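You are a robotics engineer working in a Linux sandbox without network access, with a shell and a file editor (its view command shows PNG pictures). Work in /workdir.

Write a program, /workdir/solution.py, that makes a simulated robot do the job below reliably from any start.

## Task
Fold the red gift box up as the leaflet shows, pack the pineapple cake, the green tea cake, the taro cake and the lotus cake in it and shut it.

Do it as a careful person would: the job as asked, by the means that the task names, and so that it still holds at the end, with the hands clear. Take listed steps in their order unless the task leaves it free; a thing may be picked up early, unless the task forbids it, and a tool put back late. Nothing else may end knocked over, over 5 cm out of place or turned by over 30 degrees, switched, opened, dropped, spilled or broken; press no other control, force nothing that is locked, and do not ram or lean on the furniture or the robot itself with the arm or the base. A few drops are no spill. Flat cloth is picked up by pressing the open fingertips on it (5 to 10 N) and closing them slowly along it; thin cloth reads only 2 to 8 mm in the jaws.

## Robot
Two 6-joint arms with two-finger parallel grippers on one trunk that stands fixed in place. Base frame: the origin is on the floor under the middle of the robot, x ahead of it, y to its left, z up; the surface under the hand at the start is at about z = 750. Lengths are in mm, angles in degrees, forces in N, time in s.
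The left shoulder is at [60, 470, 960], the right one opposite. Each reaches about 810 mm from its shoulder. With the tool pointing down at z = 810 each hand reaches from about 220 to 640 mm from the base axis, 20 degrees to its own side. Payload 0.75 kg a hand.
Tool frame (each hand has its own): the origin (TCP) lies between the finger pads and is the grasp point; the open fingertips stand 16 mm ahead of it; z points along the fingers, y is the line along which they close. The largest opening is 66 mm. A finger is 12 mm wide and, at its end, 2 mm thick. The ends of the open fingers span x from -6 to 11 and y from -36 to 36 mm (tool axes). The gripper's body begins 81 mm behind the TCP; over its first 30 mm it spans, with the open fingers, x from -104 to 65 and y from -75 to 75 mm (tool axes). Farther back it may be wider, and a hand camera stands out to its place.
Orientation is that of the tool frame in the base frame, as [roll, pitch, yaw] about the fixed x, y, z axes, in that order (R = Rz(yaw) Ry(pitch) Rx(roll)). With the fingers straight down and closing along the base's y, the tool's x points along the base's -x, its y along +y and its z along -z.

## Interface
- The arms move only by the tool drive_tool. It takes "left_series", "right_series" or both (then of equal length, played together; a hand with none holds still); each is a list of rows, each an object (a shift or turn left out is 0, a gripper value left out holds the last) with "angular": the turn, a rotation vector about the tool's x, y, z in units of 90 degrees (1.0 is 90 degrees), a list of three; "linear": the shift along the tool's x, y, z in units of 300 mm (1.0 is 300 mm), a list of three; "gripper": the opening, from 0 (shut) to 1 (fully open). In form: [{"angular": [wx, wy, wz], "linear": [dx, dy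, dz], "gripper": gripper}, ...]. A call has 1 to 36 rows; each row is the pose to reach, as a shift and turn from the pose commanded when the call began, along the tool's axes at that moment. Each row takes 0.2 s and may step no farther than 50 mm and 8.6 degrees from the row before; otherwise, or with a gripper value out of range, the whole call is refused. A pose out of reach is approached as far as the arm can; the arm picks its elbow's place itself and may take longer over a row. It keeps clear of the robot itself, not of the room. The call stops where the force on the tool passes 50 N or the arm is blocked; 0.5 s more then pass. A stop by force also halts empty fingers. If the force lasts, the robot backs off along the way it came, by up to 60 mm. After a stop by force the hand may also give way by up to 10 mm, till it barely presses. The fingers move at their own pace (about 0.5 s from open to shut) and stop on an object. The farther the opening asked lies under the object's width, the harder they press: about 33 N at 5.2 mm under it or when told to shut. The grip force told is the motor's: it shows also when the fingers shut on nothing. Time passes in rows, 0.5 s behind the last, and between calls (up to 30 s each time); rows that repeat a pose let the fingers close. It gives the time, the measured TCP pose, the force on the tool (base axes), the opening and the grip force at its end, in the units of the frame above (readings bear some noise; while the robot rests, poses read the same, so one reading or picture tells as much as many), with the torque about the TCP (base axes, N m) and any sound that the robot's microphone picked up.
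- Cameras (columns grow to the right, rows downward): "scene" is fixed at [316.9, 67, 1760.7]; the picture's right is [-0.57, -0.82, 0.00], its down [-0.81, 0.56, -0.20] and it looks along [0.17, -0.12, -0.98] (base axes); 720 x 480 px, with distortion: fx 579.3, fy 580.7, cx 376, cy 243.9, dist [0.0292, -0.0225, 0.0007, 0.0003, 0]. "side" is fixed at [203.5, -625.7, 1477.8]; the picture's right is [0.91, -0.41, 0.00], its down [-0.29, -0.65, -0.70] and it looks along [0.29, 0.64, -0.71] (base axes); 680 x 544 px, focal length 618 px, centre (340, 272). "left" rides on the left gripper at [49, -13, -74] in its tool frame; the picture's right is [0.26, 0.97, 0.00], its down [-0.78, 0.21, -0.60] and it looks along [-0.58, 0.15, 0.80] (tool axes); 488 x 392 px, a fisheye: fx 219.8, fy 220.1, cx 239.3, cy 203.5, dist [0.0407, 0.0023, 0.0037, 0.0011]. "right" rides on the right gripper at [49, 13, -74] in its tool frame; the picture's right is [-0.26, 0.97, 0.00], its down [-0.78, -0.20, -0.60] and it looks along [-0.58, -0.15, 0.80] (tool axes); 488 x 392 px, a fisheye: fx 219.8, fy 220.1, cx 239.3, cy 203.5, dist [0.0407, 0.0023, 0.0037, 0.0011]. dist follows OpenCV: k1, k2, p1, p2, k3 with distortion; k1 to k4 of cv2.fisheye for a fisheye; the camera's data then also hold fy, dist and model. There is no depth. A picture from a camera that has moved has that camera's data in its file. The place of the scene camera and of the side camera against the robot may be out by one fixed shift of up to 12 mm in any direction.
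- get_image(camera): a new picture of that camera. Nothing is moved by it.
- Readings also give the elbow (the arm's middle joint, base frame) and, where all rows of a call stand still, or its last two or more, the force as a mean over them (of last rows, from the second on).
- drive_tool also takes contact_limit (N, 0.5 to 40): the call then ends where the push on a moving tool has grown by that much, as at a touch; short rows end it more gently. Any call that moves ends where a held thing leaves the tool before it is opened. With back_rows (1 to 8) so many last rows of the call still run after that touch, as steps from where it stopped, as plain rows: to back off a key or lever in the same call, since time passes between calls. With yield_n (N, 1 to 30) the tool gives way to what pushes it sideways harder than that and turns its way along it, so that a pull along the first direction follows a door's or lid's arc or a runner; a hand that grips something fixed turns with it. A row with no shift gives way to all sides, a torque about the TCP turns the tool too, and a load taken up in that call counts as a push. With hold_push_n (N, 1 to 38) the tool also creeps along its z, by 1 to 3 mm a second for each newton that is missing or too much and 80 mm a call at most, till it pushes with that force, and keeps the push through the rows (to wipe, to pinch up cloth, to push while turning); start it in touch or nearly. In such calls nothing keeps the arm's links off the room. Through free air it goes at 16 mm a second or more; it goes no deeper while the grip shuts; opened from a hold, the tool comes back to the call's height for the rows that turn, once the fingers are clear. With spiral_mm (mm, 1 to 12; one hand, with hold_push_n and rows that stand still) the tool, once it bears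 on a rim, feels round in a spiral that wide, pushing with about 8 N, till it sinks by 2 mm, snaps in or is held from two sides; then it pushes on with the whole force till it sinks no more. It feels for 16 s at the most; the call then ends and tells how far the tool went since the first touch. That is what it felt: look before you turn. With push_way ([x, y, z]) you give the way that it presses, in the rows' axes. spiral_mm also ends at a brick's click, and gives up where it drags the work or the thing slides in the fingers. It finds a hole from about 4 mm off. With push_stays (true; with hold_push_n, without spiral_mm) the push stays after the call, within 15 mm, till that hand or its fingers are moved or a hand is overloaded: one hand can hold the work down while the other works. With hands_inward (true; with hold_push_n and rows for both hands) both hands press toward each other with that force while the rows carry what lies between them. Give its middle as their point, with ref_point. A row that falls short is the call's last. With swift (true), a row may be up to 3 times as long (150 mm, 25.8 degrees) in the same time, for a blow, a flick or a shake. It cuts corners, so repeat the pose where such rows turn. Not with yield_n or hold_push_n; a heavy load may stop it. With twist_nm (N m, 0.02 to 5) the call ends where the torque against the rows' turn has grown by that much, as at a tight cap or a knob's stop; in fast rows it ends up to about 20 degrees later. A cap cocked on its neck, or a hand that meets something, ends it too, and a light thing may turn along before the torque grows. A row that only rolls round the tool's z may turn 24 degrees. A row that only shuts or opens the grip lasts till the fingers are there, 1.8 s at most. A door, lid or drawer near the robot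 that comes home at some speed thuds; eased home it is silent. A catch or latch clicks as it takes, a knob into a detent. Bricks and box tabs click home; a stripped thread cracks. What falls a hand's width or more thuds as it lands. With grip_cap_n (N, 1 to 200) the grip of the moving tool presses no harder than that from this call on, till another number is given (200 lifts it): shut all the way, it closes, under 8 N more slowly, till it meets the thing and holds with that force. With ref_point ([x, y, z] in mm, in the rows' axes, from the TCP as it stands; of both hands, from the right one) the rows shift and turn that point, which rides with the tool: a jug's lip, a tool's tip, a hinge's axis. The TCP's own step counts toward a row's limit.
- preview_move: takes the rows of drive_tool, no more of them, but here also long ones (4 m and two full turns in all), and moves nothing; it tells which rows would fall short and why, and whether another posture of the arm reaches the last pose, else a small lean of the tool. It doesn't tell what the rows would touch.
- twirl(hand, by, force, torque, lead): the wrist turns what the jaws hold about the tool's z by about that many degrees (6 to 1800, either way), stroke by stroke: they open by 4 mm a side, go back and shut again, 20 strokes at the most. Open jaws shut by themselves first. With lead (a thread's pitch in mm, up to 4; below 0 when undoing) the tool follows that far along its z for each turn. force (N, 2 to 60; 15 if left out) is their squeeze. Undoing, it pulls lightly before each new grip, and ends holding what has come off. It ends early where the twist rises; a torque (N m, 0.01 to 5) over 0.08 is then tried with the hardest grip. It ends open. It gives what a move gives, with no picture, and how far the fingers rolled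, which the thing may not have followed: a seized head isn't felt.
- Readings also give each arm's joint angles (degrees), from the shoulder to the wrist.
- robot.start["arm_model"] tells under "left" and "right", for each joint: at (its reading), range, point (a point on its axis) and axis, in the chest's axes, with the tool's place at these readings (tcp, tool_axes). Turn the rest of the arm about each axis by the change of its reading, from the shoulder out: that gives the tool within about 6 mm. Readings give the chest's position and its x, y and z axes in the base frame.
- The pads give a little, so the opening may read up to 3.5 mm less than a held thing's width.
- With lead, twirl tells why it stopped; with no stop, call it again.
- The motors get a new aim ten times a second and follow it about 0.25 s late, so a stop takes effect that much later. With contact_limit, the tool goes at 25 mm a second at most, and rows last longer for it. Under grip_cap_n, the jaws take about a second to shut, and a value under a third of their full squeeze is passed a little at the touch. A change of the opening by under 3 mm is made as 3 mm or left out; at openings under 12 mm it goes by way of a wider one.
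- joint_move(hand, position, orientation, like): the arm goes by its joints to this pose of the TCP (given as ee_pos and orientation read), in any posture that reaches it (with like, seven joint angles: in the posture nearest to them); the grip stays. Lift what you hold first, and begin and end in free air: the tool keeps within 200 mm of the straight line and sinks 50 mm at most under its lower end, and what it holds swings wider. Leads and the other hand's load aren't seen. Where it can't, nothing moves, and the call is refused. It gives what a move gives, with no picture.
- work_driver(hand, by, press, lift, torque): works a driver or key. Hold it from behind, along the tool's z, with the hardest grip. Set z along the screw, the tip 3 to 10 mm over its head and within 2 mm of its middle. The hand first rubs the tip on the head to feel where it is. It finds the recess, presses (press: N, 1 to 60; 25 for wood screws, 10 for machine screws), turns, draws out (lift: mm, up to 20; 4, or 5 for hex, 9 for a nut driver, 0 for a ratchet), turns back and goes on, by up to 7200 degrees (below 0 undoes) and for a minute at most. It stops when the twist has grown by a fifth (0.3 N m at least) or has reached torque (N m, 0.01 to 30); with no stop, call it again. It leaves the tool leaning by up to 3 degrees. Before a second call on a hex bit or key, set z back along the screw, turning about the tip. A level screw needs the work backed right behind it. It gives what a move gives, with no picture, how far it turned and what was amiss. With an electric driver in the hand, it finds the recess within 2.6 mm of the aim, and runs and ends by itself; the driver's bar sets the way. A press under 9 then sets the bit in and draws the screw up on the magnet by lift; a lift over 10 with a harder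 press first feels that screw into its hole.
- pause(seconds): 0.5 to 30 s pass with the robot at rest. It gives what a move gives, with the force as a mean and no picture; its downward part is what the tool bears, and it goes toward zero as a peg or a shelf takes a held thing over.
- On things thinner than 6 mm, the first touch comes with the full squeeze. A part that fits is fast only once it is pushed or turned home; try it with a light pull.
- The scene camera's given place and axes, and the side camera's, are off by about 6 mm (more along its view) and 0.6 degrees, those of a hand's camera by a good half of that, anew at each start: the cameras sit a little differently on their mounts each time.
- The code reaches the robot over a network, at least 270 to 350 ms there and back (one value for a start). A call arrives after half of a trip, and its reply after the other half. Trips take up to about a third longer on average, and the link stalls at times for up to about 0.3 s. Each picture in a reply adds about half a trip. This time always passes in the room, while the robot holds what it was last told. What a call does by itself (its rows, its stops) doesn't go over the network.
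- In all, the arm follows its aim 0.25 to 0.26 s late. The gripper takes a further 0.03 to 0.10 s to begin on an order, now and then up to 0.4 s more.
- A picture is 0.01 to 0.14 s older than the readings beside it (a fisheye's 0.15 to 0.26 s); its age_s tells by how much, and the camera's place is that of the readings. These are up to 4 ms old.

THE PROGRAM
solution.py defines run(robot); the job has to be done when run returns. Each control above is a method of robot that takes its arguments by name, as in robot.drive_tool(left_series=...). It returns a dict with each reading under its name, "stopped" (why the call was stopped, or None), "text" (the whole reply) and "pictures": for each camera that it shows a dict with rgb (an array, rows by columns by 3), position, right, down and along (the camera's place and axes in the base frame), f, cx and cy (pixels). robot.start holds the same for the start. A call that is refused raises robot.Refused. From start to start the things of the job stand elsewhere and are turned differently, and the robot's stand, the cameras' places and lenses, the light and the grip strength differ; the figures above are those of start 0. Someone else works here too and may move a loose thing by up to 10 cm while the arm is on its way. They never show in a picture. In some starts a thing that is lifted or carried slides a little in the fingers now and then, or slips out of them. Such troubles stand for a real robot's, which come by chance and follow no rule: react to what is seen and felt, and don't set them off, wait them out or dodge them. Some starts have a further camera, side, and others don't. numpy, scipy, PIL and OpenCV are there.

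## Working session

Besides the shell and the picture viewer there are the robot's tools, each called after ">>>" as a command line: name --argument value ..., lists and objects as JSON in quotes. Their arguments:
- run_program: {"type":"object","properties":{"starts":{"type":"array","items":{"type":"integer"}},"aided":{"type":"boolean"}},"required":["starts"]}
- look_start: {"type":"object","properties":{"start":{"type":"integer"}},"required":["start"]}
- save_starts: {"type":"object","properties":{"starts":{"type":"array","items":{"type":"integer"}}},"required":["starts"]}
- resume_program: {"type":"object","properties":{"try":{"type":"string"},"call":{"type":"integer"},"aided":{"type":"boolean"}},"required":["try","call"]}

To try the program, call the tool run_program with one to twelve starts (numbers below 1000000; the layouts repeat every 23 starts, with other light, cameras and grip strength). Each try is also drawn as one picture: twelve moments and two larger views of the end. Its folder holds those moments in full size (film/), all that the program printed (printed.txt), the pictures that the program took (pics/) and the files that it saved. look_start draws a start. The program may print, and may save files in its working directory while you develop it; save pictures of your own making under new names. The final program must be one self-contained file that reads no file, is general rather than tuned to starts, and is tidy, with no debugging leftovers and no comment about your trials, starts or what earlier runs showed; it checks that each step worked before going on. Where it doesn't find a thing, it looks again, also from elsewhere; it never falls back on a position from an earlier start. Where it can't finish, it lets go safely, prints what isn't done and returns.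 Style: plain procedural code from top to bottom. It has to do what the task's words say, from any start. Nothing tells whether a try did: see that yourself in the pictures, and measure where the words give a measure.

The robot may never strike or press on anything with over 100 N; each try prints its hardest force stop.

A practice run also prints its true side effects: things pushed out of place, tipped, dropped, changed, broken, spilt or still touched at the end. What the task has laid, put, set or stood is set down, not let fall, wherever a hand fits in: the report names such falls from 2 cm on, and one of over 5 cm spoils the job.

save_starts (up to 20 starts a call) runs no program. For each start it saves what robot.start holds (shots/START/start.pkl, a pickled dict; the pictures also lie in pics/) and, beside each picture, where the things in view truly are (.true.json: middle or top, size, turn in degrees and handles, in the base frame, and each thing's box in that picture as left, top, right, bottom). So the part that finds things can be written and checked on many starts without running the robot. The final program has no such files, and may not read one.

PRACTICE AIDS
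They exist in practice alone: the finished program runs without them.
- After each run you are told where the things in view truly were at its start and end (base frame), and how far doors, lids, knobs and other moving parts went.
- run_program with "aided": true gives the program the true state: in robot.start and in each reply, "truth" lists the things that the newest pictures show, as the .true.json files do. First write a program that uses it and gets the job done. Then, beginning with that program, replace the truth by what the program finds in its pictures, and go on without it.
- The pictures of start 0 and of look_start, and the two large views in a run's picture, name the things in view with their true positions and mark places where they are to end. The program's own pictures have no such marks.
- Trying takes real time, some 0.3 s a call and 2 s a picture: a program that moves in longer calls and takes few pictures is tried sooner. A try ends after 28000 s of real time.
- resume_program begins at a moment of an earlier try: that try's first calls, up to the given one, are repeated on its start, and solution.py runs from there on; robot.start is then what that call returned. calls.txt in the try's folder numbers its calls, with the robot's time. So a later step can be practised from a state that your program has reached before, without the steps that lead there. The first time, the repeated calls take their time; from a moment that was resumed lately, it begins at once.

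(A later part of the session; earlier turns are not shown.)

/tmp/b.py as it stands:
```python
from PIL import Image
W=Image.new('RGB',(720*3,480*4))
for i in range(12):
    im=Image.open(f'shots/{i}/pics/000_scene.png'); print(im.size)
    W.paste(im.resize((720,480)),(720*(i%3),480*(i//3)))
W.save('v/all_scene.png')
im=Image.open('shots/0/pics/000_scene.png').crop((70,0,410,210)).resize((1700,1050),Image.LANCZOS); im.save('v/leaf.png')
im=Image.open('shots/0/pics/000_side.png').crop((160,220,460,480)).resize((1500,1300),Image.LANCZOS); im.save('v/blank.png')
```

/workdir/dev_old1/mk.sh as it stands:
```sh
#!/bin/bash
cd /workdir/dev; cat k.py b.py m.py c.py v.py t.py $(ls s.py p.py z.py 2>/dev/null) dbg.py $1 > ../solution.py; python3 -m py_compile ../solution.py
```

```bash
cd /workdir/dev; wc -l *.py | tail -40; cat mk.sh; cat e12.py
```

```text
    18 an9.py
   122 b.py
   136 c.py
    22 common.py
    99 dbg.py
    36 e1.py
    14 e10.py
    19 e11.py
    19 e11_side_ok.py
    14 e12.py
     5 e13.py
     7 e14.py
    25 e15.py
    24 e16.py
    21 e17.py
    15 e18.py
    19 e2.py
    23 e3.py
    16 e4.py
    19 e5.py
    23 e6.py
    17 e7.py
     7 e8.py
    11 e9.py
     6 ed.py
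    43 geo.py
   117 k.py
   107 l.py
    57 l_v1.py
    85 l_v2.py
   201 m.py
    42 mock.py
    14 mont.py
   205 p.py
   249 s.py
   167 t.py
   104 t_v1.py
    83 v.py
   200 z.py
  2624 total
#!/bin/bash
cd /workdir/dev; cat k.py b.py m.py c.py v.py t.py $(ls -U s.py p.py l.py z.py 2>/dev/null) dbg.py $1 > ../solution.py; python3 -m py_compile ../solution.py
def main(robot):
    begin(Counted(robot))
    find_blank()
    clear_bench(); log('bench',STATE['bench'][:3,3]); checkpoint('clear')
    look()
    place_blank(); checkpoint('W')
    raise_walls()
    for h,n in zip(HANDS,'+-'): fold_ears(h,n)
    for h,n in zip(HANDS,'+-'): fold_side(h,n)
    checkpoint('built')
    press_tops(); look()
    pack_cakes()
    checkpoint('packed')
    shut_lid(); log('DONE')
```

```bash
cd /workdir/dev; cat s.py z.py
```

```text
# ---------------------------------------------------------------- folding

def other(hand):
    return HANDS[hand == "left"]


def go(hand, T, grip=None):
    """Swing the hand through the air to a pose."""
    send({hand: swing(hand, joints_for(hand, T), grip)})


def hold(hand, u, v, tilt=25):
    """Press the card onto the table with the shut fingertips."""
    T = leaning(hand, apply(STATE["box"], [u, v, CARD + 1.5]), tilt)
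    if T is None:
        raise Trouble("the box is out of reach")
    go(hand, shift(0, 0, 80) @ T, 0)
    send({hand: route(hand, [shift(0, 0, 10) @ T]) + route(hand, [T], 25) + route(hand, [T], force=-18 * UP)})


def let_go(hand, height=80):
    send({hand: route(hand, [ARM[hand]["aim"]]) + route(hand, [shift(0, 0, height) @ ARM[hand]["aim"]])})


def crease(name, along=0.0):
    """Frame on the table under a crease of the flat blank, with x toward the flap's free edge."""
    _, axis, sense, at, _ = PANELS[name]
    return STATE["box"] @ (level(at, along, 0, np.pi * (sense > 0)) if axis else level(along, at, 0, sense * np.pi / 2))


def beside(frame, x, z, tilt, grip=0):
    """The hand, leaning away from a crease by tilt, with the inner edge of its lower fingertip at x, z."""
    T = frame @ shift(x, 0, z) @ turn(1, np.radians(tilt)) @ shift(-grip / 2, 0, 0)
    return T @ pose(axes(-UP, [0, -np.sign(frame[0, 1]), 0]), np.zeros(3))


def pry(hand, frame, length, angle):
    """Lift a flap that lies flat: a fingertip presses on its cut edge and carries that round the crease."""
    out = frame[:3, 0]
    go(hand, beside(frame, length + 3, 60, 14, 66), 66)
    move(hand, beside(frame, length + 3, 8, 14, 66))
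    settle(hand)
    rows = route(hand, [beside(frame, length + 3, -1.5, 14, 66)], 20, force=-3 * UP)
    rows += rows[-1:] + route(hand, [beside(frame, length, -1.5, 14, 66)], force=-11 * out - 3 * UP)
    rows += route(hand, [beside(frame, length - 2, 3, 14, 66)], 3.5, force=-11 * out - 2 * UP)
    for a in np.radians(angle) * np.array([0.1, 0.2, 0.33, 0.46, 0.6, 0.74, 0.88, 1, 1]):
        T = beside(frame, length * np.cos(a), length * np.sin(a), 14, 66)
        push = -10 * (np.cos(a) * out + np.sin(a) * UP) + 200 / length * (np.cos(a) * UP - np.sin(a) * out)
        rows.append((command_for(hand, T, push), 66))
    send({hand: rows})
    move(hand, beside(frame, (length + 15) * np.cos(a), (length + 15) * np.sin(a), 14, 66))


def push_over(hand, frame, length, angle, tilt=14):
    """Where the shut fingertips keep a flap at an angle: under its edge at first, then on its face."""
    a, t = np.radians(angle), np.radians(tilt)
    under = np.clip((90 - tilt - angle) / 20, 0, 1)
    x, z = np.array([np.cos(a), np.sin(a)]) * (length - 9 * (1 - under)) + 3 * np.array([np.sin(a), -0.6 * np.cos(a)])
    return beside(frame, x - 9 * under * np.sin(t) + 3 * under, z + CARD / 2 - 9 * under * np.cos(t), tilt)


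def pinching(name, point, way, **folds):
    """The fingertips on either face of a panel at a point of it, having come from its edge along way."""
    T = STATE["box"] @ panel_frames({**STATE["folds"], **folds})[name] @ shift(*point, CARD / 2)
    z = T[:3, :2] @ way
    x = np.cross(T[:3, 2], z)
    return pose(axes(z, -x * np.sign(x[0])), T[:3, 3])


def press_back_wall(hand, angle):
    """Work the back wall up and over to an angle, with the lid as its lever."""
    def at(back, slope):
        return pinching("lid", (0, 183), (0, -1), back=back, lid=slope - back)

    back = STATE["folds"]["back"]
    slope = back + STATE["folds"]["lid"]
    T = at(back, max(slope, 38))
    go(hand, shift(0, 0, 60) @ T @ shift(0, 0, -125), 66)
    move(hand, T @ shift(0, 0, -110), T)
    move(hand, grip=0)
    path = [(back, max(slope, 38))] + [step for step in ((45, 55), (70, 55), (120, 48), (170, 62)) if back < step[0]]
    angles = np.linspace(back, angle, 2 + int((angle - back) / 8))
    rows = []
    for a in angles:
        push = np.interp(a, [0, 60, 140, 170], [2, 7, 8, 13]) * (np.cos(np.radians(a)) * UP - np.sin(np.radians(a)) * STATE["box"][:3, 1])
        rows.append((command_for(hand, at(a, np.interp(a, *zip(*path))), push), 0))
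    send({hand: rows + rows[-1:]})
    move(hand, *[at(a, np.interp(a, [90, 170], [40, 62])) for a in np.linspace(angle, 90, 8)])
    move(hand, grip=66)
    move(hand, ARM[hand]["aim"] @ shift(0, 0, -110))


def press_front_wall(hand, angle):
    """Push the front wall, which is off the table already, up and over to an angle."""
    frame = crease("front", 28 * np.sign(STATE["box"][0, 0]))
    start = STATE["folds"]["front"] - 3
    T = push_over(hand, frame, 53, start, 30)
    go(hand, shift(*(20 * frame[:3, 0] + 60 * UP)) @ T, 0)
    move(hand, shift(*(15 * frame[:3, 0])) @ T)
    rows = []
    for a in np.linspace(start, angle, 2 + int((angle - start) / 8)):
        push = np.interp(a, [30, 140, 170], [2, 4, 9]) * (np.cos(np.radians(a)) * UP - np.sin(np.radians(a)) * frame[:3, 0])
        rows.append((command_for(hand, push_over(hand, frame, 53, a, 30), push), 0))
    send({hand: rows + rows[-1:]})
    move(hand, *[push_over(hand, frame, 53, a, 30) for a in np.linspace(angle, 70, 8)])
    let_go(hand)


def turn_box(hand, goal):
    """Take the box by its front wall and slide it round on the table to a pose."""
    start = STATE["box"]
    angle = untwist(inv(start) @ goal)[5]
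    path = [shift(*(t * (goal - start)[:3, 3])) @ start @ turn(2, t * angle) for t in np.linspace(0, 1, 13)]
    wall = panel_frames(STATE["folds"])["front"]
    choices = []
    for u in (0, -30, 30):
        for slant in (0, -0.25, 0.25, -0.5, 0.5):
            for flip in (1, -1):
                grasp = wall @ pose(axes([slant, 1, 0], [flip, 0, 0]), [u, -74, CARD / 2])
                if all(reachable(hand, T @ grasp @ shift(0, 0, z)) for T in path for z in (3, -50)):
                    roll = max(abs(joints_for(hand, T @ grasp)[5]) for T in path)
                    choices.append((abs(u) / 60 + abs(slant) + roll, grasp))
    if not choices:
        raise Trouble("the box can't be turned from here")
    grasp = min(choices, key=lambda choice: choice[0])[1]
    go(hand, start @ grasp @ shift(0, 0, -70), 30)
    move(hand, start @ grasp)
    move(hand, grip=0)
    move(hand, *[shift(0, 0, 1) @ T @ grasp for T in path], speed=80)
    settle(hand, 2)
    move(hand, grip=30)
    move(hand, goal @ grasp @ shift(0, 0, -70))
    STATE["box"] = goal


def fold_ear(hand, name):
    """Sweep an ear of a standing wall inward with the fingertips, far enough that it stays square."""
    s, end = -PANELS[name][2], 1 if name[0] == "b" else -1
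    toward = -STATE["box"][0, :3]

    def at(angle, radius=38):
        F = panel_frames({**STATE["folds"], name: angle})[name]
        p = apply(F, [s * (85 + radius), end * 69, -np.interp(angle, [0, 90], [8, 4])])
        lean = [-s * np.interp(angle, [30, 130], [0.8, 0.5]), end * np.interp(angle, [70, 150], [0, 0.35]), -1]
        return tool([p[0], p[1], 14], lean, toward), STATE["box"][:3, :3] @ F[:3, 2]

    start = STATE["folds"][name] - 10
    go(hand, at(start, 65)[0] @ shift(0, 0, -90), 0)
    move(hand, at(start, 65)[0], at(start)[0])
    rows = []
    for angle in np.linspace(start, 152, 24):
        T, push = at(angle)
        rows.append((command_for(hand, T, 2 * push), 0))
    send({hand: rows})
    move(hand, at(140)[0], at(120)[0], at(100)[0], shift(0, 0, 70) @ at(90)[0])
    STATE["folds"][name] = 88


def roll(hand, n, keys):
    """Lead the inner fingertip over the inner wall: fold angles, place on it, tilt, opening and forces."""
    s = -PANELS["outer" + n][2]
    frame = crease("outer" + n)
    rows = []
    for A, B in zip(keys, keys[1:]):
        for outer, top, inner, radius, off, tilt, grip, push, drag in np.linspace(A, B, 7)[1:]:
            F = panel_frames({"outer" + n: outer, "top" + n: top, "inner" + n: inner})["inner" + n]
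            x, _, z = apply(inv(frame) @ STATE["box"] @ F, [s * (148 + radius), 0, -off])
            rows.append((command_for(hand, beside(frame, x, z, tilt, -grip), (STATE["box"] @ F)[:3, :3] @ [s * drag, 0, push]), grip))
    send({hand: rows})


def roll_side(hand, n):
    """Push a side wall up, roll its inner wall over the ears, and squeeze the two together."""
    frame = crease("outer" + n)
    outer, top, inner = (STATE["folds"].get(name + n, 0) for name in ("outer", "top", "inner"))
    go(hand, beside(frame, 125, 80, 35), 0)
    move(hand, beside(frame, 125, 18, 35))
    roll(hand, n, [[outer, top, inner, 45, 6, 35, 0, 0, 0],
                   [outer, top, inner, 45, 6, 35, 0, 0, 0],
                   [40, 10, inner + 15, 40, 2, 28, 25, 2, 0],
                   [88, 12, inner + 25, 38, 2, 20, 60, 2, 0],
                   [88, 15, 80, 38, 2, 15, 54, 2, 0],
                   [90, 20, 110, 40, 1, 10, 42, 2, 0],
                   [90, 40, 120, 40, 0, 5, 24, 2, 2],
                   [90, 55, 120, 40, 0, 0, 12, 0, 2]])
    move(hand, grip=0)


def latch_side(hand, n):
    """Draw the box near by its squeezed side wall, and tip that inward till its top comes down and the tabs click."""
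    near = shift(0, 45 * SIDE[hand] - STATE["box"][1, 3], 0)
    STATE["box"] = near @ STATE["box"]
    T, corner = near @ tip_pose(hand), crease("outer" + n) @ shift(0, 0, 54)
    move(hand, T, speed=60)
    for a in np.radians(range(10, 41, 5)):
        tipped, clicked = corner @ turn(1, -a) @ shift(-22 * np.sin(a), 0, 0) @ inv(corner) @ T, bool(STATE["heard"])
        if reachable(hand, tipped):
            move(hand, tipped, speed=20, force=-14 * UP)
        if clicked:
            break
    move(hand, grip=40)
    move(hand, T)
    release(hand, 60)


def press_tops():
    """Press the tops of both side walls home."""
    poses = {hand: leaning(hand, apply(STATE["box"], [82 * SIDE[hand], 0, 57]), 15) for hand in HANDS}
    send({hand: swing(hand, joints_for(hand, shift(0, 0, 25) @ T), 0) for hand, T in poses.items()})
    for hand in HANDS:
        settle(hand)
    send({hand: route(hand, [T], 30) + route(hand, [T], force=-12 * UP) + 3 * route(hand, [T], force=-26 * UP)[-1:] for hand, T in poses.items()})
    send({hand: route(hand, [T]) + route(hand, [shift(0, 0, 40) @ T]) for hand, T in poses.items()})


def bring(hand, goal):
    """Take the finished tray by the side wall next to the hand, and slide it to a pose."""
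    grasp = pose(axes(-UP, [0, 1, 0]), [85 * SIDE[hand], 0, 32])
    go(hand, STATE["box"] @ grasp @ shift(0, 0, -60), 34)
    move(hand, STATE["box"] @ grasp)
    move(hand, grip=0)
    move(hand, shift(0, 0, 1) @ goal @ grasp, speed=70)
    settle(hand, 2)
    release(hand, 34)
    STATE["box"] = goal


def square_wall(hand, ear):
    """Draw the front or back wall upright by one of its ears, and hold it there."""
    wall, s = PANELS[ear][0], -PANELS[ear][2]
    end = PANELS[wall][2]
    upright = tool([s * 85, end * 22, 24], [0, 0, -1], -STATE["box"][0, :3])

    def at(angle):
        return STATE["box"] @ panel_frames({wall: angle - 90})[wall] @ inv(STATE["box"]) @ upright

    start = STATE["folds"][wall]
    go(hand, at(start) @ shift(0, 0, -60), 30)
    move(hand, at(start))
    settle(hand)
    move(hand, grip=0)
    move(hand, at(start / 2 + 45), at(90), speed=25, force=-3 * UP)


def release(hand, grip=30):
    move(hand, grip=grip)
    move(hand, ARM[hand]["aim"] @ shift(0, 0, -65), grip_cap_n=200)


# ---------------------------------------------------------------- the job

def attempt(step, *args):
    """Do a step; where it goes wrong, let go and say so."""
    try:
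        step(*args)
        return True
    except (Trouble, STATE["robot"].Refused) as why:
        print("%s: %s" % (step.__name__, why))
        recover()
        return False


def find_blank():
    for _ in range(3):
        STATE["box"] = max((search_blank(snap(name), 750) for name in STATE["fixed"]), key=lambda found: found[0])[1]
        STATE.update(views=[], places=[])
        good = survey(LOOKS)
        if min(good[hand] for hand in HANDS) >= 4:
            return
    raise Trouble("the flat box isn't found")


def clear_bench():
    """Choose the place to work at, and set the cakes that lie in the way aside."""
    find_table(find_cakes(TINTS))
    x = next(x for x in range(int(np.clip((STATE["box"] @ MIDDLE)[0, 3] - 25, 362, 405)), 600, 5) if on_table((x, 0), 65))
    lid = np.sign(STATE["box"][1, 1])
    STATE["bench"] = level(x, -30 * lid, STATE["box"][2, 3], np.pi * (lid < 0))
    for _ in range(10):
        names = [name for name, (top, _) in STATE["cakes"].items() if in_the_way(top[:2, 3])]
        if not names:
            return
        name = min(names, key=lambda name: STATE["cakes"][name][0][0, 3])
        if not attempt(park, name):
            find_cakes([name])
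    raise Trouble("the cakes can't be moved out of the way")


def away(goal):
    """How far the box is from a pose."""
    return np.linalg.norm(untwist(inv(goal) @ STATE["box"]) * [1, 1, 1, 200, 200, 200])


def place_blank():
    """Drag the blank to the bench; where the fingertips slip on it, push it by its edge."""
    step, fallback = drag_blank, push_blank
    for _ in range(16):
        before = STATE["box"]
        if away(STATE["bench"]) < 34:
            return
        done = attempt(step, STATE["bench"])
        expected = away(before)
        look()
        if not done or away(before) < 0.35 * expected:
            step, fallback = fallback, step
    raise Trouble("the flat box doesn't slide into place")


def work_front(hand, s):
    hold(other(hand), 28 * s, 30, 40)
    if STATE["folds"].get("front", 0) < 15:
        pry(hand, crease("front", 28 * s), 53, 65)
        let_go(hand, 40)
    else:
        press_front_wall(hand, 170)
    let_go(other(hand))


def work_back(hand, s):
    if STATE["folds"].get("back", 0) + STATE["folds"].get("lid", 0) < 17:
        hold(other(hand), 0, -12, 15)
        pry(hand, crease("lid"), 151, 70)
        let_go(hand, 40)
    else:
        hold(other(hand), 40 * s, -14, 15)
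        press_back_wall(hand, 172)
    let_go(other(hand))


def raise_walls():
    s = np.sign(STATE["box"][1, 1])
    behind, before = HANDS[::int(s)]
    for _ in range(5):
        attempt(work_front, before, s)
        look("front", "fear+", "fear-")
        if STATE["folds"]["front"] > 65:
            break
    else:
        raise Trouble("the front wall doesn't stay up")
    for _ in range(5):
        attempt(work_back, behind, s)
        look("back lid", "tuck", "bear+", "bear-")
        if STATE["folds"]["back"] > 62:
            break
    else:
        raise Trouble("the back wall doesn't stay up")
    goal = level(max(410, STATE["bench"][0, 3]), 0, STATE["box"][2, 3], np.pi / 2)
    for _ in range(3):
        attempt(turn_box, before, goal)
        look()
        if away(goal) < 30:
            return
    raise Trouble("the box doesn't turn")


def work_ears(hand, names):
    hold(other(hand), -32 * SIDE[hand], 0)
    for name in names:
        fold_ear(hand, name)
    let_go(other(hand))


def fold_ears(hand, n):
    for _ in range(4):
        names = [name for name in ("fear" + n, "bear" + n) if STATE["folds"][name] < 70]
        if not names:
            return
        attempt(work_ears, hand, names)
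        look("front", "back", *names)
    raise Trouble("the ears don't stay in")


def work_side(hand, n):
    far = "+-"[n == "+"]
    if STATE["folds"].get("inner" + n, 0) < 15:
        hold(other(hand), -32 * SIDE[hand], 0)
        pry(hand, crease("inner" + n) @ shift(-3, 0, 0), 54.2, 65)
        let_go(hand, 40)
        let_go(other(hand))
        return
    if STATE["folds"].get("outer" + far, 0) > 80:
        hold(other(hand), -25 * SIDE[hand], 0, 20)
        roll_side(hand, n)
        let_go(other(hand))
    else:
        square_wall(other(hand), "fear" + far)
        release(other(hand))
        square_wall(other(hand), "bear" + far)
        move(other(hand), force=-12 * UP)
        roll_side(hand, n)
        release(other(hand))
    send({other(hand): swing(other(hand), watching(other(hand)), 66)})
    latch_side(hand, n)
    if STATE["heard"]:
        STATE["folds"].update({"outer" + n: 90, "top" + n: 90, "inner" + n: 90, "fear" + n: 90, "bear" + n: 90})


def fold_side(hand, n):
    for _ in range(4):
        STATE["heard"] = []
        attempt(work_side, hand, n)
        look("outer%s inner%s" % (n, n), "front", "back")
        if STATE["heard"] and STATE["folds"]["outer" + n] > 80:
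            STATE["folds"].update({name + n: 90 for name in ("outer", "top", "inner", "fear", "bear")})
            return
    raise Trouble("a side wall doesn't click in")


def pack_cakes():
    names = sorted(TINTS, key=lambda name: STATE["cakes"][name][0][1, 3])
    for name, (u, v) in zip(names, ((-30, -17), (-30, 25), (30, -17), (30, 25))):
        for _ in range(4):
            if attempt(pack, name, u, v):
                break
            find_cakes([name])
        else:
            raise Trouble("the %s cake isn't packed" % name)
        look()


def fold_flaps():
    goal = level(max(430, STATE["bench"][0, 3]), 25, STATE["box"][2, 3], np.pi / 2)
    for _ in range(10):
        folds = STATE["folds"]
        wings = [(hand, name) for hand, name in zip(HANDS, ("wing+", "wing-")) if folds.get(name, 0) < 72]
        if away(goal) > 25:
            attempt(bring, "left", goal)
            look()
        elif wings and folds["tuck"] < 25:
            attempt(work_wing, *wings[0])
            look("lid", wings[0][1])
        elif folds["tuck"] < 35:
            attempt(work_tuck)
            look("lid tuck")
        else:
            return
    raise Trouble("the lid's flaps don't stay folded")


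def shut_lid():
    for _ in range(4):
        fold_flaps()
        pressed = attempt(work_lid)
        look("lid tuck")
        if pressed and STATE["folds"]["lid"] > 78:
            return
    raise Trouble("the lid doesn't stay shut")
```

```bash
cd /workdir/dev; cat m.py t.py dbg.py
```

```text
# ---------------------------------------------------------------- moving the arms

TIP = shift(2.5, 0, 16)
MASSES = [(1, 0.79, [20, 0, 226]), (2, 0.32, [0, 0, 106]), (3, 0.41, [0, 0, 251]), (4, 0.12, [0, 0, 47]),
          (5, 0.85, [-17, 0, 109])]
STIFFNESS = np.array([75.0, 340.0, 270.0, 70.0, 90.0, 15.0])
SAG = np.radians([0, 0.145, 0.09, 0.4, 0.3, 0])
DRAG = np.radians([0.16, 0.33, 0.42, 0.2, 0.2, 0.25])
DRAG_BY_LOAD = np.radians([0, 0.058, 0, 0, 0, 0])
HOME = np.radians([10, -5, 95, 0, 80, 0])
LOWEST = np.radians([-100, -95, 16, -160, 7, -165])
HIGHEST = np.radians([120, 67, 170, 160, 120, 165])

STATE = {}
ARM = {}


class Trouble(Exception):
    """A step could not be done."""


def jacobian(hand, q, point=None, frames=None):
    """Shift (mm) and turn of a point on the arm for each radian of each joint."""
    frames = frames or links(hand, q)
    point = (frames[6] @ TIP)[:3, 3] if point is None else point
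    axes = np.array([frames[i][:3, 1] if i in (1, 2, 4) else -SIDE[hand] * frames[i][:3, 2] for i in range(6)])
    return np.c_[np.cross(axes, point - np.array([F[:3, 3] for F in frames[:6]])), axes].T


def weight_torque(hand, q):
    frames = links(hand, q)
    return sum(-9.81e-3 * mass * jacobian(hand, q, apply(frames[k], at), frames)[2] * (np.arange(6) <= k)
               for k, mass, at in MASSES)


def tip_pose(hand, q=None):
    """Where the fingertips truly are."""
    arm = ARM[hand]
    return arm["base"] @ links(hand, (arm["q"] if q is None else q) + arm["offsets"])[6] @ TIP


def joints_for(hand, T):
    q = solve_joints(hand, inv(ARM[hand]["base"]) @ T @ inv(TIP))
    if q is None or np.any(q < LOWEST) or np.any(q > HIGHEST):
        raise Trouble("a place is out of the %s hand's reach %s" % (hand, q is not None and np.degrees(q)))
    return q - ARM[hand]["offsets"]


def note(reply):
    STATE["reply"] = reply
    for hand in HANDS:
        q = read_joints(reply, hand)
        miss = read_pose(reply, hand)[:3, 3] - links(hand, q)[6][:3, 3]
        J = jacobian(hand, q)[:3]
        ARM[hand]["q"] = q + J.T @ np.linalg.solve(J @ J.T + 1e4 * np.eye(3), miss)
    return reply


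def jump(hand, q):
    """Go to a posture by the joints. This also makes the commanded pose known again."""
    T = links(hand, q)[6]
    note(STATE["robot"].joint_move(hand=hand, position=T[:3, 3].tolist(),
                                   orientation=Rot.from_matrix(T[:3, :3]).as_euler("xyz", degrees=True).tolist()))
    ARM[hand].update(command=T, wanted=q, aim=tip_pose(hand, q), lean=np.zeros(6), trim=np.zeros(6), force=np.zeros(3),
                     guessed=False)


def command_for(hand, T, force):
    """The pose to command so that the soft arm, with its sag and friction, gets to T and pushes there."""
    arm = ARM[hand]
    q = joints_for(hand, T)
    load = weight_torque(hand, q)
    arm["lean"] = np.clip(arm["lean"] + (q - arm["wanted"]) / np.radians(0.1), -1, 1)
    arm.update(wanted=q, aim=T, force=force)
    push = jacobian(hand, q)[:3].T @ force / 1000 / STIFFNESS
    return links(hand, q - SAG * load + arm["lean"] * (DRAG + DRAG_BY_LOAD * np.abs(load)) + push + arm["trim"])[6]


def blend(A, B, t):
    step = untwist(inv(A) @ B)
    return A @ twist(step * t)


def send(commands, **options):
    """Play lists of (commanded pose, opening), one list a hand. Card that gives way in the jaws doesn't end them."""
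    count = max(len(rows) for rows in commands.values())
    queue = [{hand: rows[min(i, len(rows) - 1)] for hand, rows in commands.items()} for i in range(count)]
    while queue:
        part, series = [], {hand + "_series": [] for hand in queue[0]}
        last = {hand: ARM[hand]["command"] for hand in queue[0]}
        while queue and len(part) < 36:
            steps = [untwist(inv(last[hand]) @ queue[0][hand][0]) for hand in last]
            n = 1 + int(max(max(np.linalg.norm(v[:3]) / 45, np.linalg.norm(v[3:]) / np.radians(8)) for v in steps))
            row = {hand: (blend(last[hand], T, 1 / n), grip) for hand, (T, grip) in queue[0].items()}
            ways = {hand: untwist(inv(ARM[hand]["command"]) @ row[hand][0]) / np.repeat([300, np.pi / 2], 3) for hand in last}
            if max(np.linalg.norm(v.reshape(2, 3), axis=1).max() for v in ways.values()) > 0.97:
                break
            for hand, v in ways.items():
                series[hand + "_series"].append({"linear": v[:3].tolist(), "angular": v[3:].tolist(), "gripper": float(row[hand][1] / 66)})
                last[hand] = row[hand][0]
            part.append(row)
            queue = queue[n == 1:]
        reply = note(STATE["robot"].drive_tool(**series, **options))
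        STATE["heard"] += [line for line in reply["text"].splitlines() if "click" in line]
        for hand in last:
            ARM[hand]["command"], ARM[hand]["grip"] = part[-1][hand]
        if reply["stopped"]:
            held = {hand: (arm["command"], arm["grip"]) for hand, arm in ARM.items()}
            for hand, arm in ARM.items():
                arm.update(command=links(hand, arm["q"] - SAG * weight_torque(hand, arm["q"]))[6], guessed=True)
            slip = re.search(r"row (\d+).*held thing left", reply["stopped"])
            if STATE["carrying"] or not slip:
                raise Trouble(reply["stopped"])
            queue = [{**held, **row} for row in part[int(slip[1]) - 1:] + queue]


def route(hand, poses, speed=100, grip=None, force=(0, 0, 0)):
    """Commands along straight lines through the given fingertip poses, at a speed in mm/s."""
    arm = ARM[hand]
    poses = [arm["aim"]] + list(poses)
    steps = [untwist(inv(A) @ B) for A, B in zip(poses, poses[1:])]
    ends = np.cumsum([max(np.linalg.norm(v[:3]), 120 * np.linalg.norm(v[3:]), 1e-6) for v in steps])
    n = max(2, int(np.ceil(ends[-1] / (0.2 * speed))))
    marks = np.linspace(0, ends[-1], n + 1)[1:]
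    if ends[-1] / n > 5:
        marks = np.r_[marks[:-1], ends[-1] - np.array([0.35, 0.08, 0]) * ends[-1] / n]
    before, rows = arm["force"], []
    for k, t in enumerate(np.interp(marks, np.r_[0, ends], np.arange(len(poses)))):
        i = min(int(t), len(steps) - 1)
        push = before + (np.asarray(force) - before) * min(1, (k + 1) / 2)
        rows.append((command_for(hand, blend(poses[i], poses[i + 1], t - i), push), arm["grip"] if grip is None else grip))
    return rows


def move(hand, *poses, speed=100, grip=None, force=(0, 0, 0), **options):
    send({hand: route(hand, poses or [ARM[hand]["aim"]], speed, grip, force)}, **options)


def settle(hand, within=1.0):
    """In free air, work off what friction has left between the fingertips and their aim."""
    arm = ARM[hand]
    for _ in range(3):
        if np.linalg.norm(tip_pose(hand)[:3, 3] - arm["aim"][:3, 3]) < within:
            break
        miss = arm["wanted"] - arm["q"]
        off = np.abs(miss) * np.linalg.norm(jacobian(hand, arm["q"])[:3], axis=0) > 0.4 * within
        behind = off & (miss * arm["lean"] > 0) & (np.abs(arm["lean"]) > 0.9)
        arm["trim"] = np.clip(arm["trim"] + np.where(behind, miss, 0), -0.01, 0.01)
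        arm["lean"] = np.where(off, np.sign(miss), arm["lean"])
        move(hand)


def swing(hand, q, grip=None):
    """Commands that take the arm to a posture by its joints."""
    start = ARM[hand]["wanted"]
    n = 1 + int(np.max(np.abs(q - start)) / np.radians(5))
    ARM[hand]["trim"] = np.zeros(6)
    return route(hand, [tip_pose(hand, start + (q - start) * (i + 1) / n) for i in range(n)], 170, grip)


def straight(hand, T):
    """Poses on the straight line to T, turned the way round that the wrist can go."""
    ends = ARM[hand]["aim"][:3, 3], T[:3, 3]
    postures = np.linspace(ARM[hand]["wanted"], joints_for(hand, T), 9)
    return [pose(tip_pose(hand, q)[:3, :3], p) for q, p in zip(postures, np.linspace(*ends, 9))]


def recover():
    """Let go, draw both hands back from whatever they touch, and take up the home posture."""
    for hand in HANDS:
        ARM[hand].update(wanted=ARM[hand]["q"], aim=tip_pose(hand), force=np.zeros(3))
    if STATE["carrying"]:
        (hand, T), STATE["carrying"] = STATE["carrying"], None
        with contextlib.suppress(Trouble, STATE["robot"].Refused):
            if STATE["reply"][hand + "_grip_width"] > 15:
                move(hand, shift(0, 0, 75 + (T - tip_pose(hand))[2, 3]) @ tip_pose(hand))
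                move(hand, *straight(hand, shift(0, 0, 75) @ T), T)
    widths = {hand: STATE["reply"][hand + "_grip_width"] for hand in HANDS}
    for back in (0, 70):
        for hand in HANDS:
            with contextlib.suppress(Trouble, STATE["robot"].Refused):
                T = ARM[hand]["aim"]
                if T[2, 3] < 960:
                    move(hand, shift(0, 0, 2 + back / 3) @ T @ shift(0, 0, -back), grip=min(66, widths[hand] + 22) * (widths[hand] > 0.7))
    for hand in HANDS:
        jump(hand, HOME)
    send({hand: swing(hand, HOME, 66) for hand in HANDS}, grip_cap_n=200)


def begin(robot):
    STATE.update(robot=robot, heard=[], fixed={}, views=[], folds={}, cakes={}, carrying=None)
    for hand in HANDS:
        mount = inv(read_pose(robot.start, hand) @ TIP) @ camera_pose(robot.start["pictures"][hand])
        ARM[hand] = dict(base=np.eye(4), offsets=np.zeros(6), given_mount=mount, mount=mount, grip=66.0)
    for name in ("scene", "side"):
        if name in robot.start["pictures"]:
            STATE["fixed"][name] = camera_pose(robot.start["pictures"][name])
    for hand in HANDS:
        jump(hand, HOME)


# ---------------------------------------------------------------- placing the hands

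UP, AHEAD = np.array([0, 0, 1.0]), np.array([1.0, 0, 0])


def axes(z, x):
    z = unit(z)
    y = unit(np.cross(z, x))
    return np.c_[np.cross(y, z), y, z]


def tool(p, z, x):
    return STATE["box"] @ pose(axes(z, x), p)


HAND_CORNERS = np.array([(x, s * y, z) for s in (1, -1) for x, y, z in
                         ((-30, 75, -97), (22, 75, -97), (-107, 22, -108), (-107, 22, -152), (63, 26, -85), (0, 36, 0))])


def reachable(hand, T):
    """Whether the arm gets there, with the hand clear of the robot's own platform."""
    corners = apply(T, HAND_CORNERS)
    if np.any((corners[:, 0] < 224) & (corners[:, 2] < 860)):
        return False
    try:
        return joints_for(hand, T)[4] > np.radians(15)
    except Trouble:
        return False


def leaning(hand, p, least=20):
    """A fingertip pose at p with the hand leaning to its own side, as upright as the reach allows."""
    for tilt in range(least, 46, 5):
        for ahead in (0, 0.2, 0.4):
            T = pose(axes([ahead, -SIDE[hand] * np.tan(np.radians(tilt)), -1], -AHEAD), p)
            if reachable(hand, shift(8, -8 * SIDE[hand], -5) @ T) and reachable(hand, shift(0, 0, 40) @ T):
                return T
    return None


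def watching(hand):
    """A posture beside the box from which the hand's camera sees all of it."""
    middle = STATE["box"][:3, 3]
    eye = np.array([middle[0] - 30, middle[1] + 230 * SIDE[hand], middle[2] + 270])
    view = axes(middle + [0, 0, 30] - eye, -SIDE[hand] * AHEAD)
    return joints_for(hand, pose(view, eye) @ turn(0, np.radians(-12)) @ inv(ARM[hand]["mount"]))


def look(*groups):
    """Step back, take a picture with every camera, and bring the model of the box up to date."""
    rows = {hand: swing(hand, watching(hand), 66) for hand in HANDS}
    send({hand: rows[hand] + rows[hand][-1:] for hand in HANDS})
    for hand in HANDS:
        if ARM[hand]["guessed"]:
            jump(hand, watching(hand))
    STATE["pics"] = [snap(name) for name in HANDS + tuple(STATE["fixed"])]
    return fit_box(STATE["pics"], groups)


def find_table(pics):
    """Map how far each place lies inside the table's edge."""
    z = STATE["box"][2, 3]
    pale = sum(from_above(pic, np.float32(redness(pic)[1].min(2) > 0.6), z, 5.0) for pic in pics)
    plan = cv2.morphologyEx(np.uint8(pale > 1.5), cv2.MORPH_OPEN, np.ones((7, 7)))
    hull = cv2.fillConvexPoly(np.zeros_like(plan), cv2.convexHull(cv2.findNonZero(plan)), 1)
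    STATE["table"] = 5.0 * cv2.distanceTransform(hull, cv2.DIST_L2, 5)


def on_table(p, margin):
    return STATE["table"][np.clip(p[0] / 5, 0, 179).astype(int), np.clip(p[1] / 5 + 150, 0, 299).astype(int)] >= margin


MIDDLE = shift(0, 42, 0)


def drag_blank(goal):
    """Drag the flat blank toward a pose, with the fingertips of both hands pressed on it."""
    spots = [(u, v) for v, wide in ((-80, 110), (-30, 180), (30, 180), (80, 110), (130, 70), (175, 100), (235, 50))
             for u in np.linspace(-wide, wide, 1 + wide // 20)]
    start = STATE["box"] @ MIDDLE
    way = untwist(inv(start) @ goal @ MIDDLE)
    for share in (1, 0.7, 0.5, 0.35, 0.2):
        path = [start @ twist(way * share * t) @ inv(MIDDLE) for t in np.linspace(0, 1, 7)]
        tracks = [np.array([apply(T, [u, v, CARD + 1]) for T in path]) for u, v in spots]
        tracks = [P for P in tracks if all(295 < p[0] < max(goal[0, 3] + 160, start[0, 3] + 60) and on_table(p, 20) for p in P)]
        usable = [[P for P in tracks if all(leaning(hand, p) is not None for p in P)] for hand in HANDS]
        pairs = [(np.min(P[:, 1] - Q[:, 1]), P, Q) for P in usable[0] for Q in usable[1]]
        apart, *pair = max(pairs, key=lambda pair: pair[0], default=[0])
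        if apart > 170:
            break
    else:
        raise Trouble("the flat box can't be reached with both hands")
    poses = {hand: [leaning(hand, p) for p in P] for hand, P in zip(HANDS, pair)}
    send({hand: swing(hand, joints_for(hand, shift(0, 0, 40) @ poses[hand][0]), 0) for hand in HANDS})
    send({hand: route(hand, poses[hand][:1], 50) + route(hand, poses[hand][:1], force=-8 * UP) for hand in HANDS})
    send({hand: [(command_for(hand, blend(A, B, t), 2 * unit(B[:3, 3] - A[:3, 3]) - 8 * UP), 0)
                 for A, B in zip(poses[hand], poses[hand][1:]) for t in (0.33, 0.67, 1)] for hand in HANDS}, contact_limit=30)
    send({hand: route(hand, [poses[hand][-1]]) + route(hand, [shift(0, 0, 40) @ poses[hand][-1]]) for hand in HANDS})
    STATE["box"] = path[-1]


def make_pushes():
    """Strokes of a fingertip against the blank's edge: its track, and the shift and turn of the blank's middle.

    Places are complex numbers in the blank's own axes; each stroke has nine steps."""
    half = [(0 - 96j, 1j), (45 - 107j, 1j), (95 - 104j, 1j), (152 - 51j, 1j), (183 - 49j, 1j), (152 + 51j, -1j), (183 + 49j, -1j),
            (0 + 258j, -1j), (38 + 258j, -1j), (135 - 72j, -1), (135 + 72j, -1), (200 - 33j, -1), (200, -1), (200 + 33j, -1),
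            (120 + 171j, -1), (72 + 223j, -1)]
    pushes = []
    for point, inward in half + [(-np.conj(point), -np.conj(inward)) for point, inward in half]:
        for slant, length in itertools.product((-0.3, 0.01, 0.3), (20, 35, 55, 80, 110, 150)):
            lever, way = point - 42j - 4 * inward, inward * np.exp(1j * slant)
            spin = (np.conj(lever) * way).imag / 115 ** 2
            turns = np.exp(1j * spin * np.linspace(0, length, 9) / abs(way + 1j * spin * lever))
            shifts = way * (turns - 1) / (1j * spin)
            pushes.append([shifts + turns * lever - 9 * inward * (np.arange(9) == 0), shifts, turns])
    return np.transpose(pushes, (1, 0, 2))


PUSHES = make_pushes()
CORNERS = np.array([complex(u, v - 42) for outline in OUTLINES.values() for u, v in outline if np.hypot(u, v - 42) > 165])


def rate_pushes(place, facing, goal, farthest):
    """For each stroke from a pose of the blank: how far from the goal it ends, its hand, its track and its end."""
    track, middle, turns = place + facing * PUSHES[0], place + facing * PUSHES[1], facing * PUSHES[2]
    miss = np.hypot(np.abs(middle[:, -1] - complex(*goal[:2, 3])), 200 * np.angle(turns[:, -1] / complex(*goal[:2, 0])))
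    free = on_table((track.real, track.imag), 15) & (track.real > 292) & (track.real < farthest + 150)
    free &= on_table((middle.real, middle.imag), 45) & (middle.real < farthest + 20)
    for top, _ in STATE["cakes"].values():
        cake = (complex(*top[:2, 3]) - middle[:, 2::2]) / turns[:, 2::2]
        free[:, 2::2] &= np.abs(cake[..., None] - CORNERS).min(2) > 45
        free &= np.abs(track - complex(*top[:2, 3])) > 60
    ease = []
    for hand in HANDS:
        ray = track - complex(60, 470 * SIDE[hand])
        outward = np.diff(np.abs(ray)) / np.abs(np.diff(ray))
        ease.append(np.minimum(0.6 - outward.max(1), (680 - np.abs(ray).max(1)) / 200))
    miss[~free.all(1) | (np.max(ease, 0) < 0)] = np.inf
    return miss, np.argmax(ease, 0), track, middle[:, -1], turns[:, -1]


def push_blank(goal):
    """Push the flat blank by its edge toward a pose, with the first of the few strokes that lead nearest."""
    start, goal = STATE["box"] @ MIDDLE, goal @ MIDDLE
    farthest = max(start[0, 3], goal[0, 3] + 25)
    miss, hands, tracks, places, facings = rate_pushes(complex(*start[:2, 3]), complex(*start[:2, 0]), goal, farthest)
    plans = beam = [(miss[i], i, places[i], facings[i]) for i in np.argsort(miss)[:max(1, np.isfinite(miss).sum())]]
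    for toll in (14, 24, 32):
        longer = []
        for _, first, *end in beam:
            further, _, _, *ends = rate_pushes(*end, goal, farthest)
            longer += [(further[i] + toll, first, ends[0][i], ends[1][i]) for i in np.argsort(further)[:6]]
        beam = sorted(longer, key=lambda plan: plan[0])[:100]
        plans = plans + beam
    best = min(plans, key=lambda plan: plan[0] + 0.1 * miss[plan[1]])[1]
    hand = HANDS[hands[best]]
    poses = [leaning(hand, [p.real, p.imag, start[2, 3] - 1]) for p in tracks[best]]
    if np.isinf(miss[best]) or any(T is None for T in poses):
        raise Trouble("the flat box is out of reach")
    send({hand: swing(hand, joints_for(hand, shift(0, 0, 40) @ poses[0]), 0), other(hand): swing(other(hand), HOME)})
    move(hand, poses[0], speed=40, force=-1.5 * UP)
    move(hand, *poses, speed=25, force=-1.5 * UP, contact_limit=20)
    move(hand, shift(0, 0, 40) @ poses[-1])
    STATE["box"] = level(places[best].real, places[best].imag, start[2, 3], np.angle(facings[best])) @ inv(MIDDLE)

# ---- debug helpers
import pickle, time, traceback
def log(*a):
    with open('log.txt','a') as f: print(*a,file=f)
np.set_printoptions(suppress=True,linewidth=200,precision=1)
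SHORT={'front wall':'front','back wall':'back','lid':'lid','tuck flap':'tuck'}
for _s,_n in (('right','+'),('left','-')):
    for _a,_b in (('outer wall','outer'),('wall top','top'),('inner wall','inner'),('front ear','fear'),('back ear','bear'),('lid wing','wing')): SHORT[_s+' '+_a]=_b+_n
class Counted:
    def __init__(s,r,n=0): s.r=r; s.n=n; s.start=r.start; s.truth={}; s.Refused=getattr(r,"Refused",KeyError)
    def __getattr__(s,k):
        def f(**kw):
            s.n+=1; r=getattr(s.r,k)(**kw)
            if k in('drive_tool','joint_move','pause'):
                for l in r['text'].splitlines():
                    if not l.startswith(('clock','left_','right_','chest','left joints allow','right joints allow','stops so far')): log('   !',s.n,l)
            if k=='get_image':
                for t in r.get('truth',[]): s.truth[t['name']]=t
            return r
        return f
def checkpoint(name):
    st={k:v for k,v in STATE.items() if k not in('robot','views','pics')}
    pickle.dump((st,ARM,STATE['robot'].n),open(name+'.ck','wb')); name.isdigit() or log("CHECKPOINT",name,"call",STATE["robot"].n)
def restore(robot,path):
    st,arm,n=pickle.load(open('/workdir/runs/'+path+'.ck','rb')); STATE.update(st); ARM.update(arm); STATE['robot']=Counted(robot,n); STATE['views']=[]; STATE['carrying']=False; STATE['talk']=0; [a.setdefault('guessed',False) for a in ARM.values()]
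_k=[0]; _last={}
def peek(label,cams=('left','right','scene','side'),pics=None,extra=None):
    rb=STATE['robot']; ims=[]
    if not pics: rb.truth={}; pics=[snap(c) for c in cams if c in HANDS or c in STATE['fixed']]
    pics=[{k:v for k,v in p.items() if k not in('red','even','votes')} for p in pics]
    for p in pics:
        im=p['rgb']; c=p['name']
        if c not in HANDS:
            m=apply(inv(p['pose'])@STATE['box'],[0,30,50]); u=project(p,m); s=400/(p['f']*400/m[2])
            im=cv2.warpAffine(im,np.array([[s,0,240-s*u[0]],[0,s,196-s*u[1]]]),(480,392),flags=cv2.INTER_CUBIC)
        ims.append((255*(im/255.)**0.7).astype(np.uint8))
    im=np.ascontiguousarray(np.hstack(ims)); cv2.putText(im,'%d %s'%(_k[0],label),(5,20),0,0.7,(0,0,255),2)
    cv2.imwrite('pk%02d.png'%_k[0],im[...,::-1])
    T=rb.truth; b=T.get('red gift box')
    pickle.dump((pics,T,{k:v for k,v in STATE.items() if k in('box','folds')},{h:(tip_pose(h),ARM[h]['q'],ARM[h]['grip']) for h in HANDS},extra),open('pk%02d.pkl'%_k[0],'wb'))
    log('#%d %s:'%(_k[0],label),' '.join('%s=%.0f'%x for x in sorted((SHORT[n[13:]],t['now']) for n,t in T.items() if 'now' in t and abs(t['now']-_last.get(n,0))>1.5)), '| box',b and '%d %d %d %d t%d'%(*b['centre'],b['yaw'],b['tilt'])); _k[0]+=1
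    _last.update({n:t['now'] for n,t in T.items() if 'now' in t and abs(t['now']-_last.get(n,0))>1.5})
def where(h,label=''):
    with open('wh.pkl','ab') as f: pickle.dump((h,label,solve_joints(h,ARM[h]['command']),ARM[h]['q'],STATE['reply'][h+'_contact_force'],STATE['reply'][h+'_torque']),f)
    B=STATE['box']; r=STATE['reply']
    log('  ',label,h[0],'at',(inv(B)@tip_pose(h))[:3,3],'aim',(inv(B)@ARM[h]['aim'])[:3,3],'F',np.array(r[h+'_contact_force'])@B[:3,:3],'w',r[h+'_grip_width'])
def print(*a,**k):
    if k or a==("EXC",) or "MOCK" in globals() or "TR" in globals() or "bad" in globals(): __import__("builtins").print(*a,**k)
def run(robot):
    try: main(robot)
    except Exception: log(traceback.format_exc()); print('EXC')
    checkpoint('end')
_look=look
def look(*s):
    if 'MOCK' in globals():
        send({h:swing(h,watching(h),66) for h in HANDS}); return 1
    rb=STATE['robot']; rb.truth={}; before=(STATE['box'],dict(STATE['folds'])); t0=time.process_time(); r=_look(*s); B=STATE['box']
    log('look %.2f (%.0fs) box'%(r,time.process_time()-t0),B[:3,3],'%.1f'%np.degrees(np.arctan2(B[1,0],B[0,0])),'moved',untwist(inv(before[0])@B)[[0,1,5]]*[1,1,57.3],' '.join('%s=%.0f'%(n,a) for n,a in sorted(STATE['folds'].items()) if abs(a)>2))
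    peek('look',pics=STATE['pics'],extra=(before,s)); return r
_send0=send
def send(commands,**o):
    k=STATE.get('talk')
    if not k: return _send0(commands,**o)
    n=max(map(len,commands.values()))
    for i in range(0,n,k):
        _send0({h:r[min(i,len(r)-1):i+k] for h,r in commands.items()},**o)
        for h in commands: where(h)
        if STATE.get('cams'): peek('t',STATE['cams'])
def traced(f,show=lambda r:''):
    def g(*a,**k):
        r=f(*a,**k); log('>',f.__name__,*[x for x in a if isinstance(x,str)],show(r),'call',STATE['robot'].n); return r
    g.__name__=f.__name__; return g
_attempt=attempt
def attempt(step,*a):
    def f(*a):
        try: step(*a)
        except Exception as e: log('TROUBLE',re.sub('the force on the tool passed its|\\(the readings.*','',str(e)),[x.name+':%d'%x.lineno for x in traceback.extract_tb(e.__traceback__)[1:]]); peek('trouble'); raise
    f.__name__=step.__name__
    checkpoint('%d'%STATE['robot'].n); log(">>",STATE["robot"].n,step.__name__,*[x for x in a if isinstance(x,str)])
    return _attempt(f,*a)
survey=traced(survey,str)
def cake_err(name,fit):
    t=STATE['robot'].truth.get(name+' cake')
    if not fit: return 'None'
    if not t: return str(fit[0][:2,3])
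    return '%s err %s %.0f %s'%(fit[0][:2,3].round(),fit[0][:2,3]-t['centre'][:2],(np.degrees(np.arctan2(fit[0][1,0],fit[0][0,0]))-t['yaw']+90)%180-90,'' if fit[1]==FACES[0] else fit[1])
def lean(p): return {k:v for k,v in p.items() if k not in('red','even','votes')}
_find_cakes=find_cakes
def find_cakes(names):
    t=time.process_time(); pics=_find_cakes(names)
    log('found (%.0fs, %d pics)'%(time.process_time()-t,len(pics)),*[n[0]+cake_err(n,STATE['cakes'][n]) for n in names])
    pickle.dump(([lean(p) for p in pics],STATE['box'],STATE['robot'].truth),open('over%d.pkl'%STATE['robot'].n,'wb')); return pics
_check_cake=check_cake
def check_cake(pic,name,xy,reach=22):
    r=_check_cake(pic,name,xy,reach)
    if reach==22:
        log('  near',name,cake_err(name,r)); pickle.dump((lean(pic),name,xy,STATE['box'],STATE['robot'].truth),open('near%d.pkl'%STATE['robot'].n,'wb'))
    return r
```

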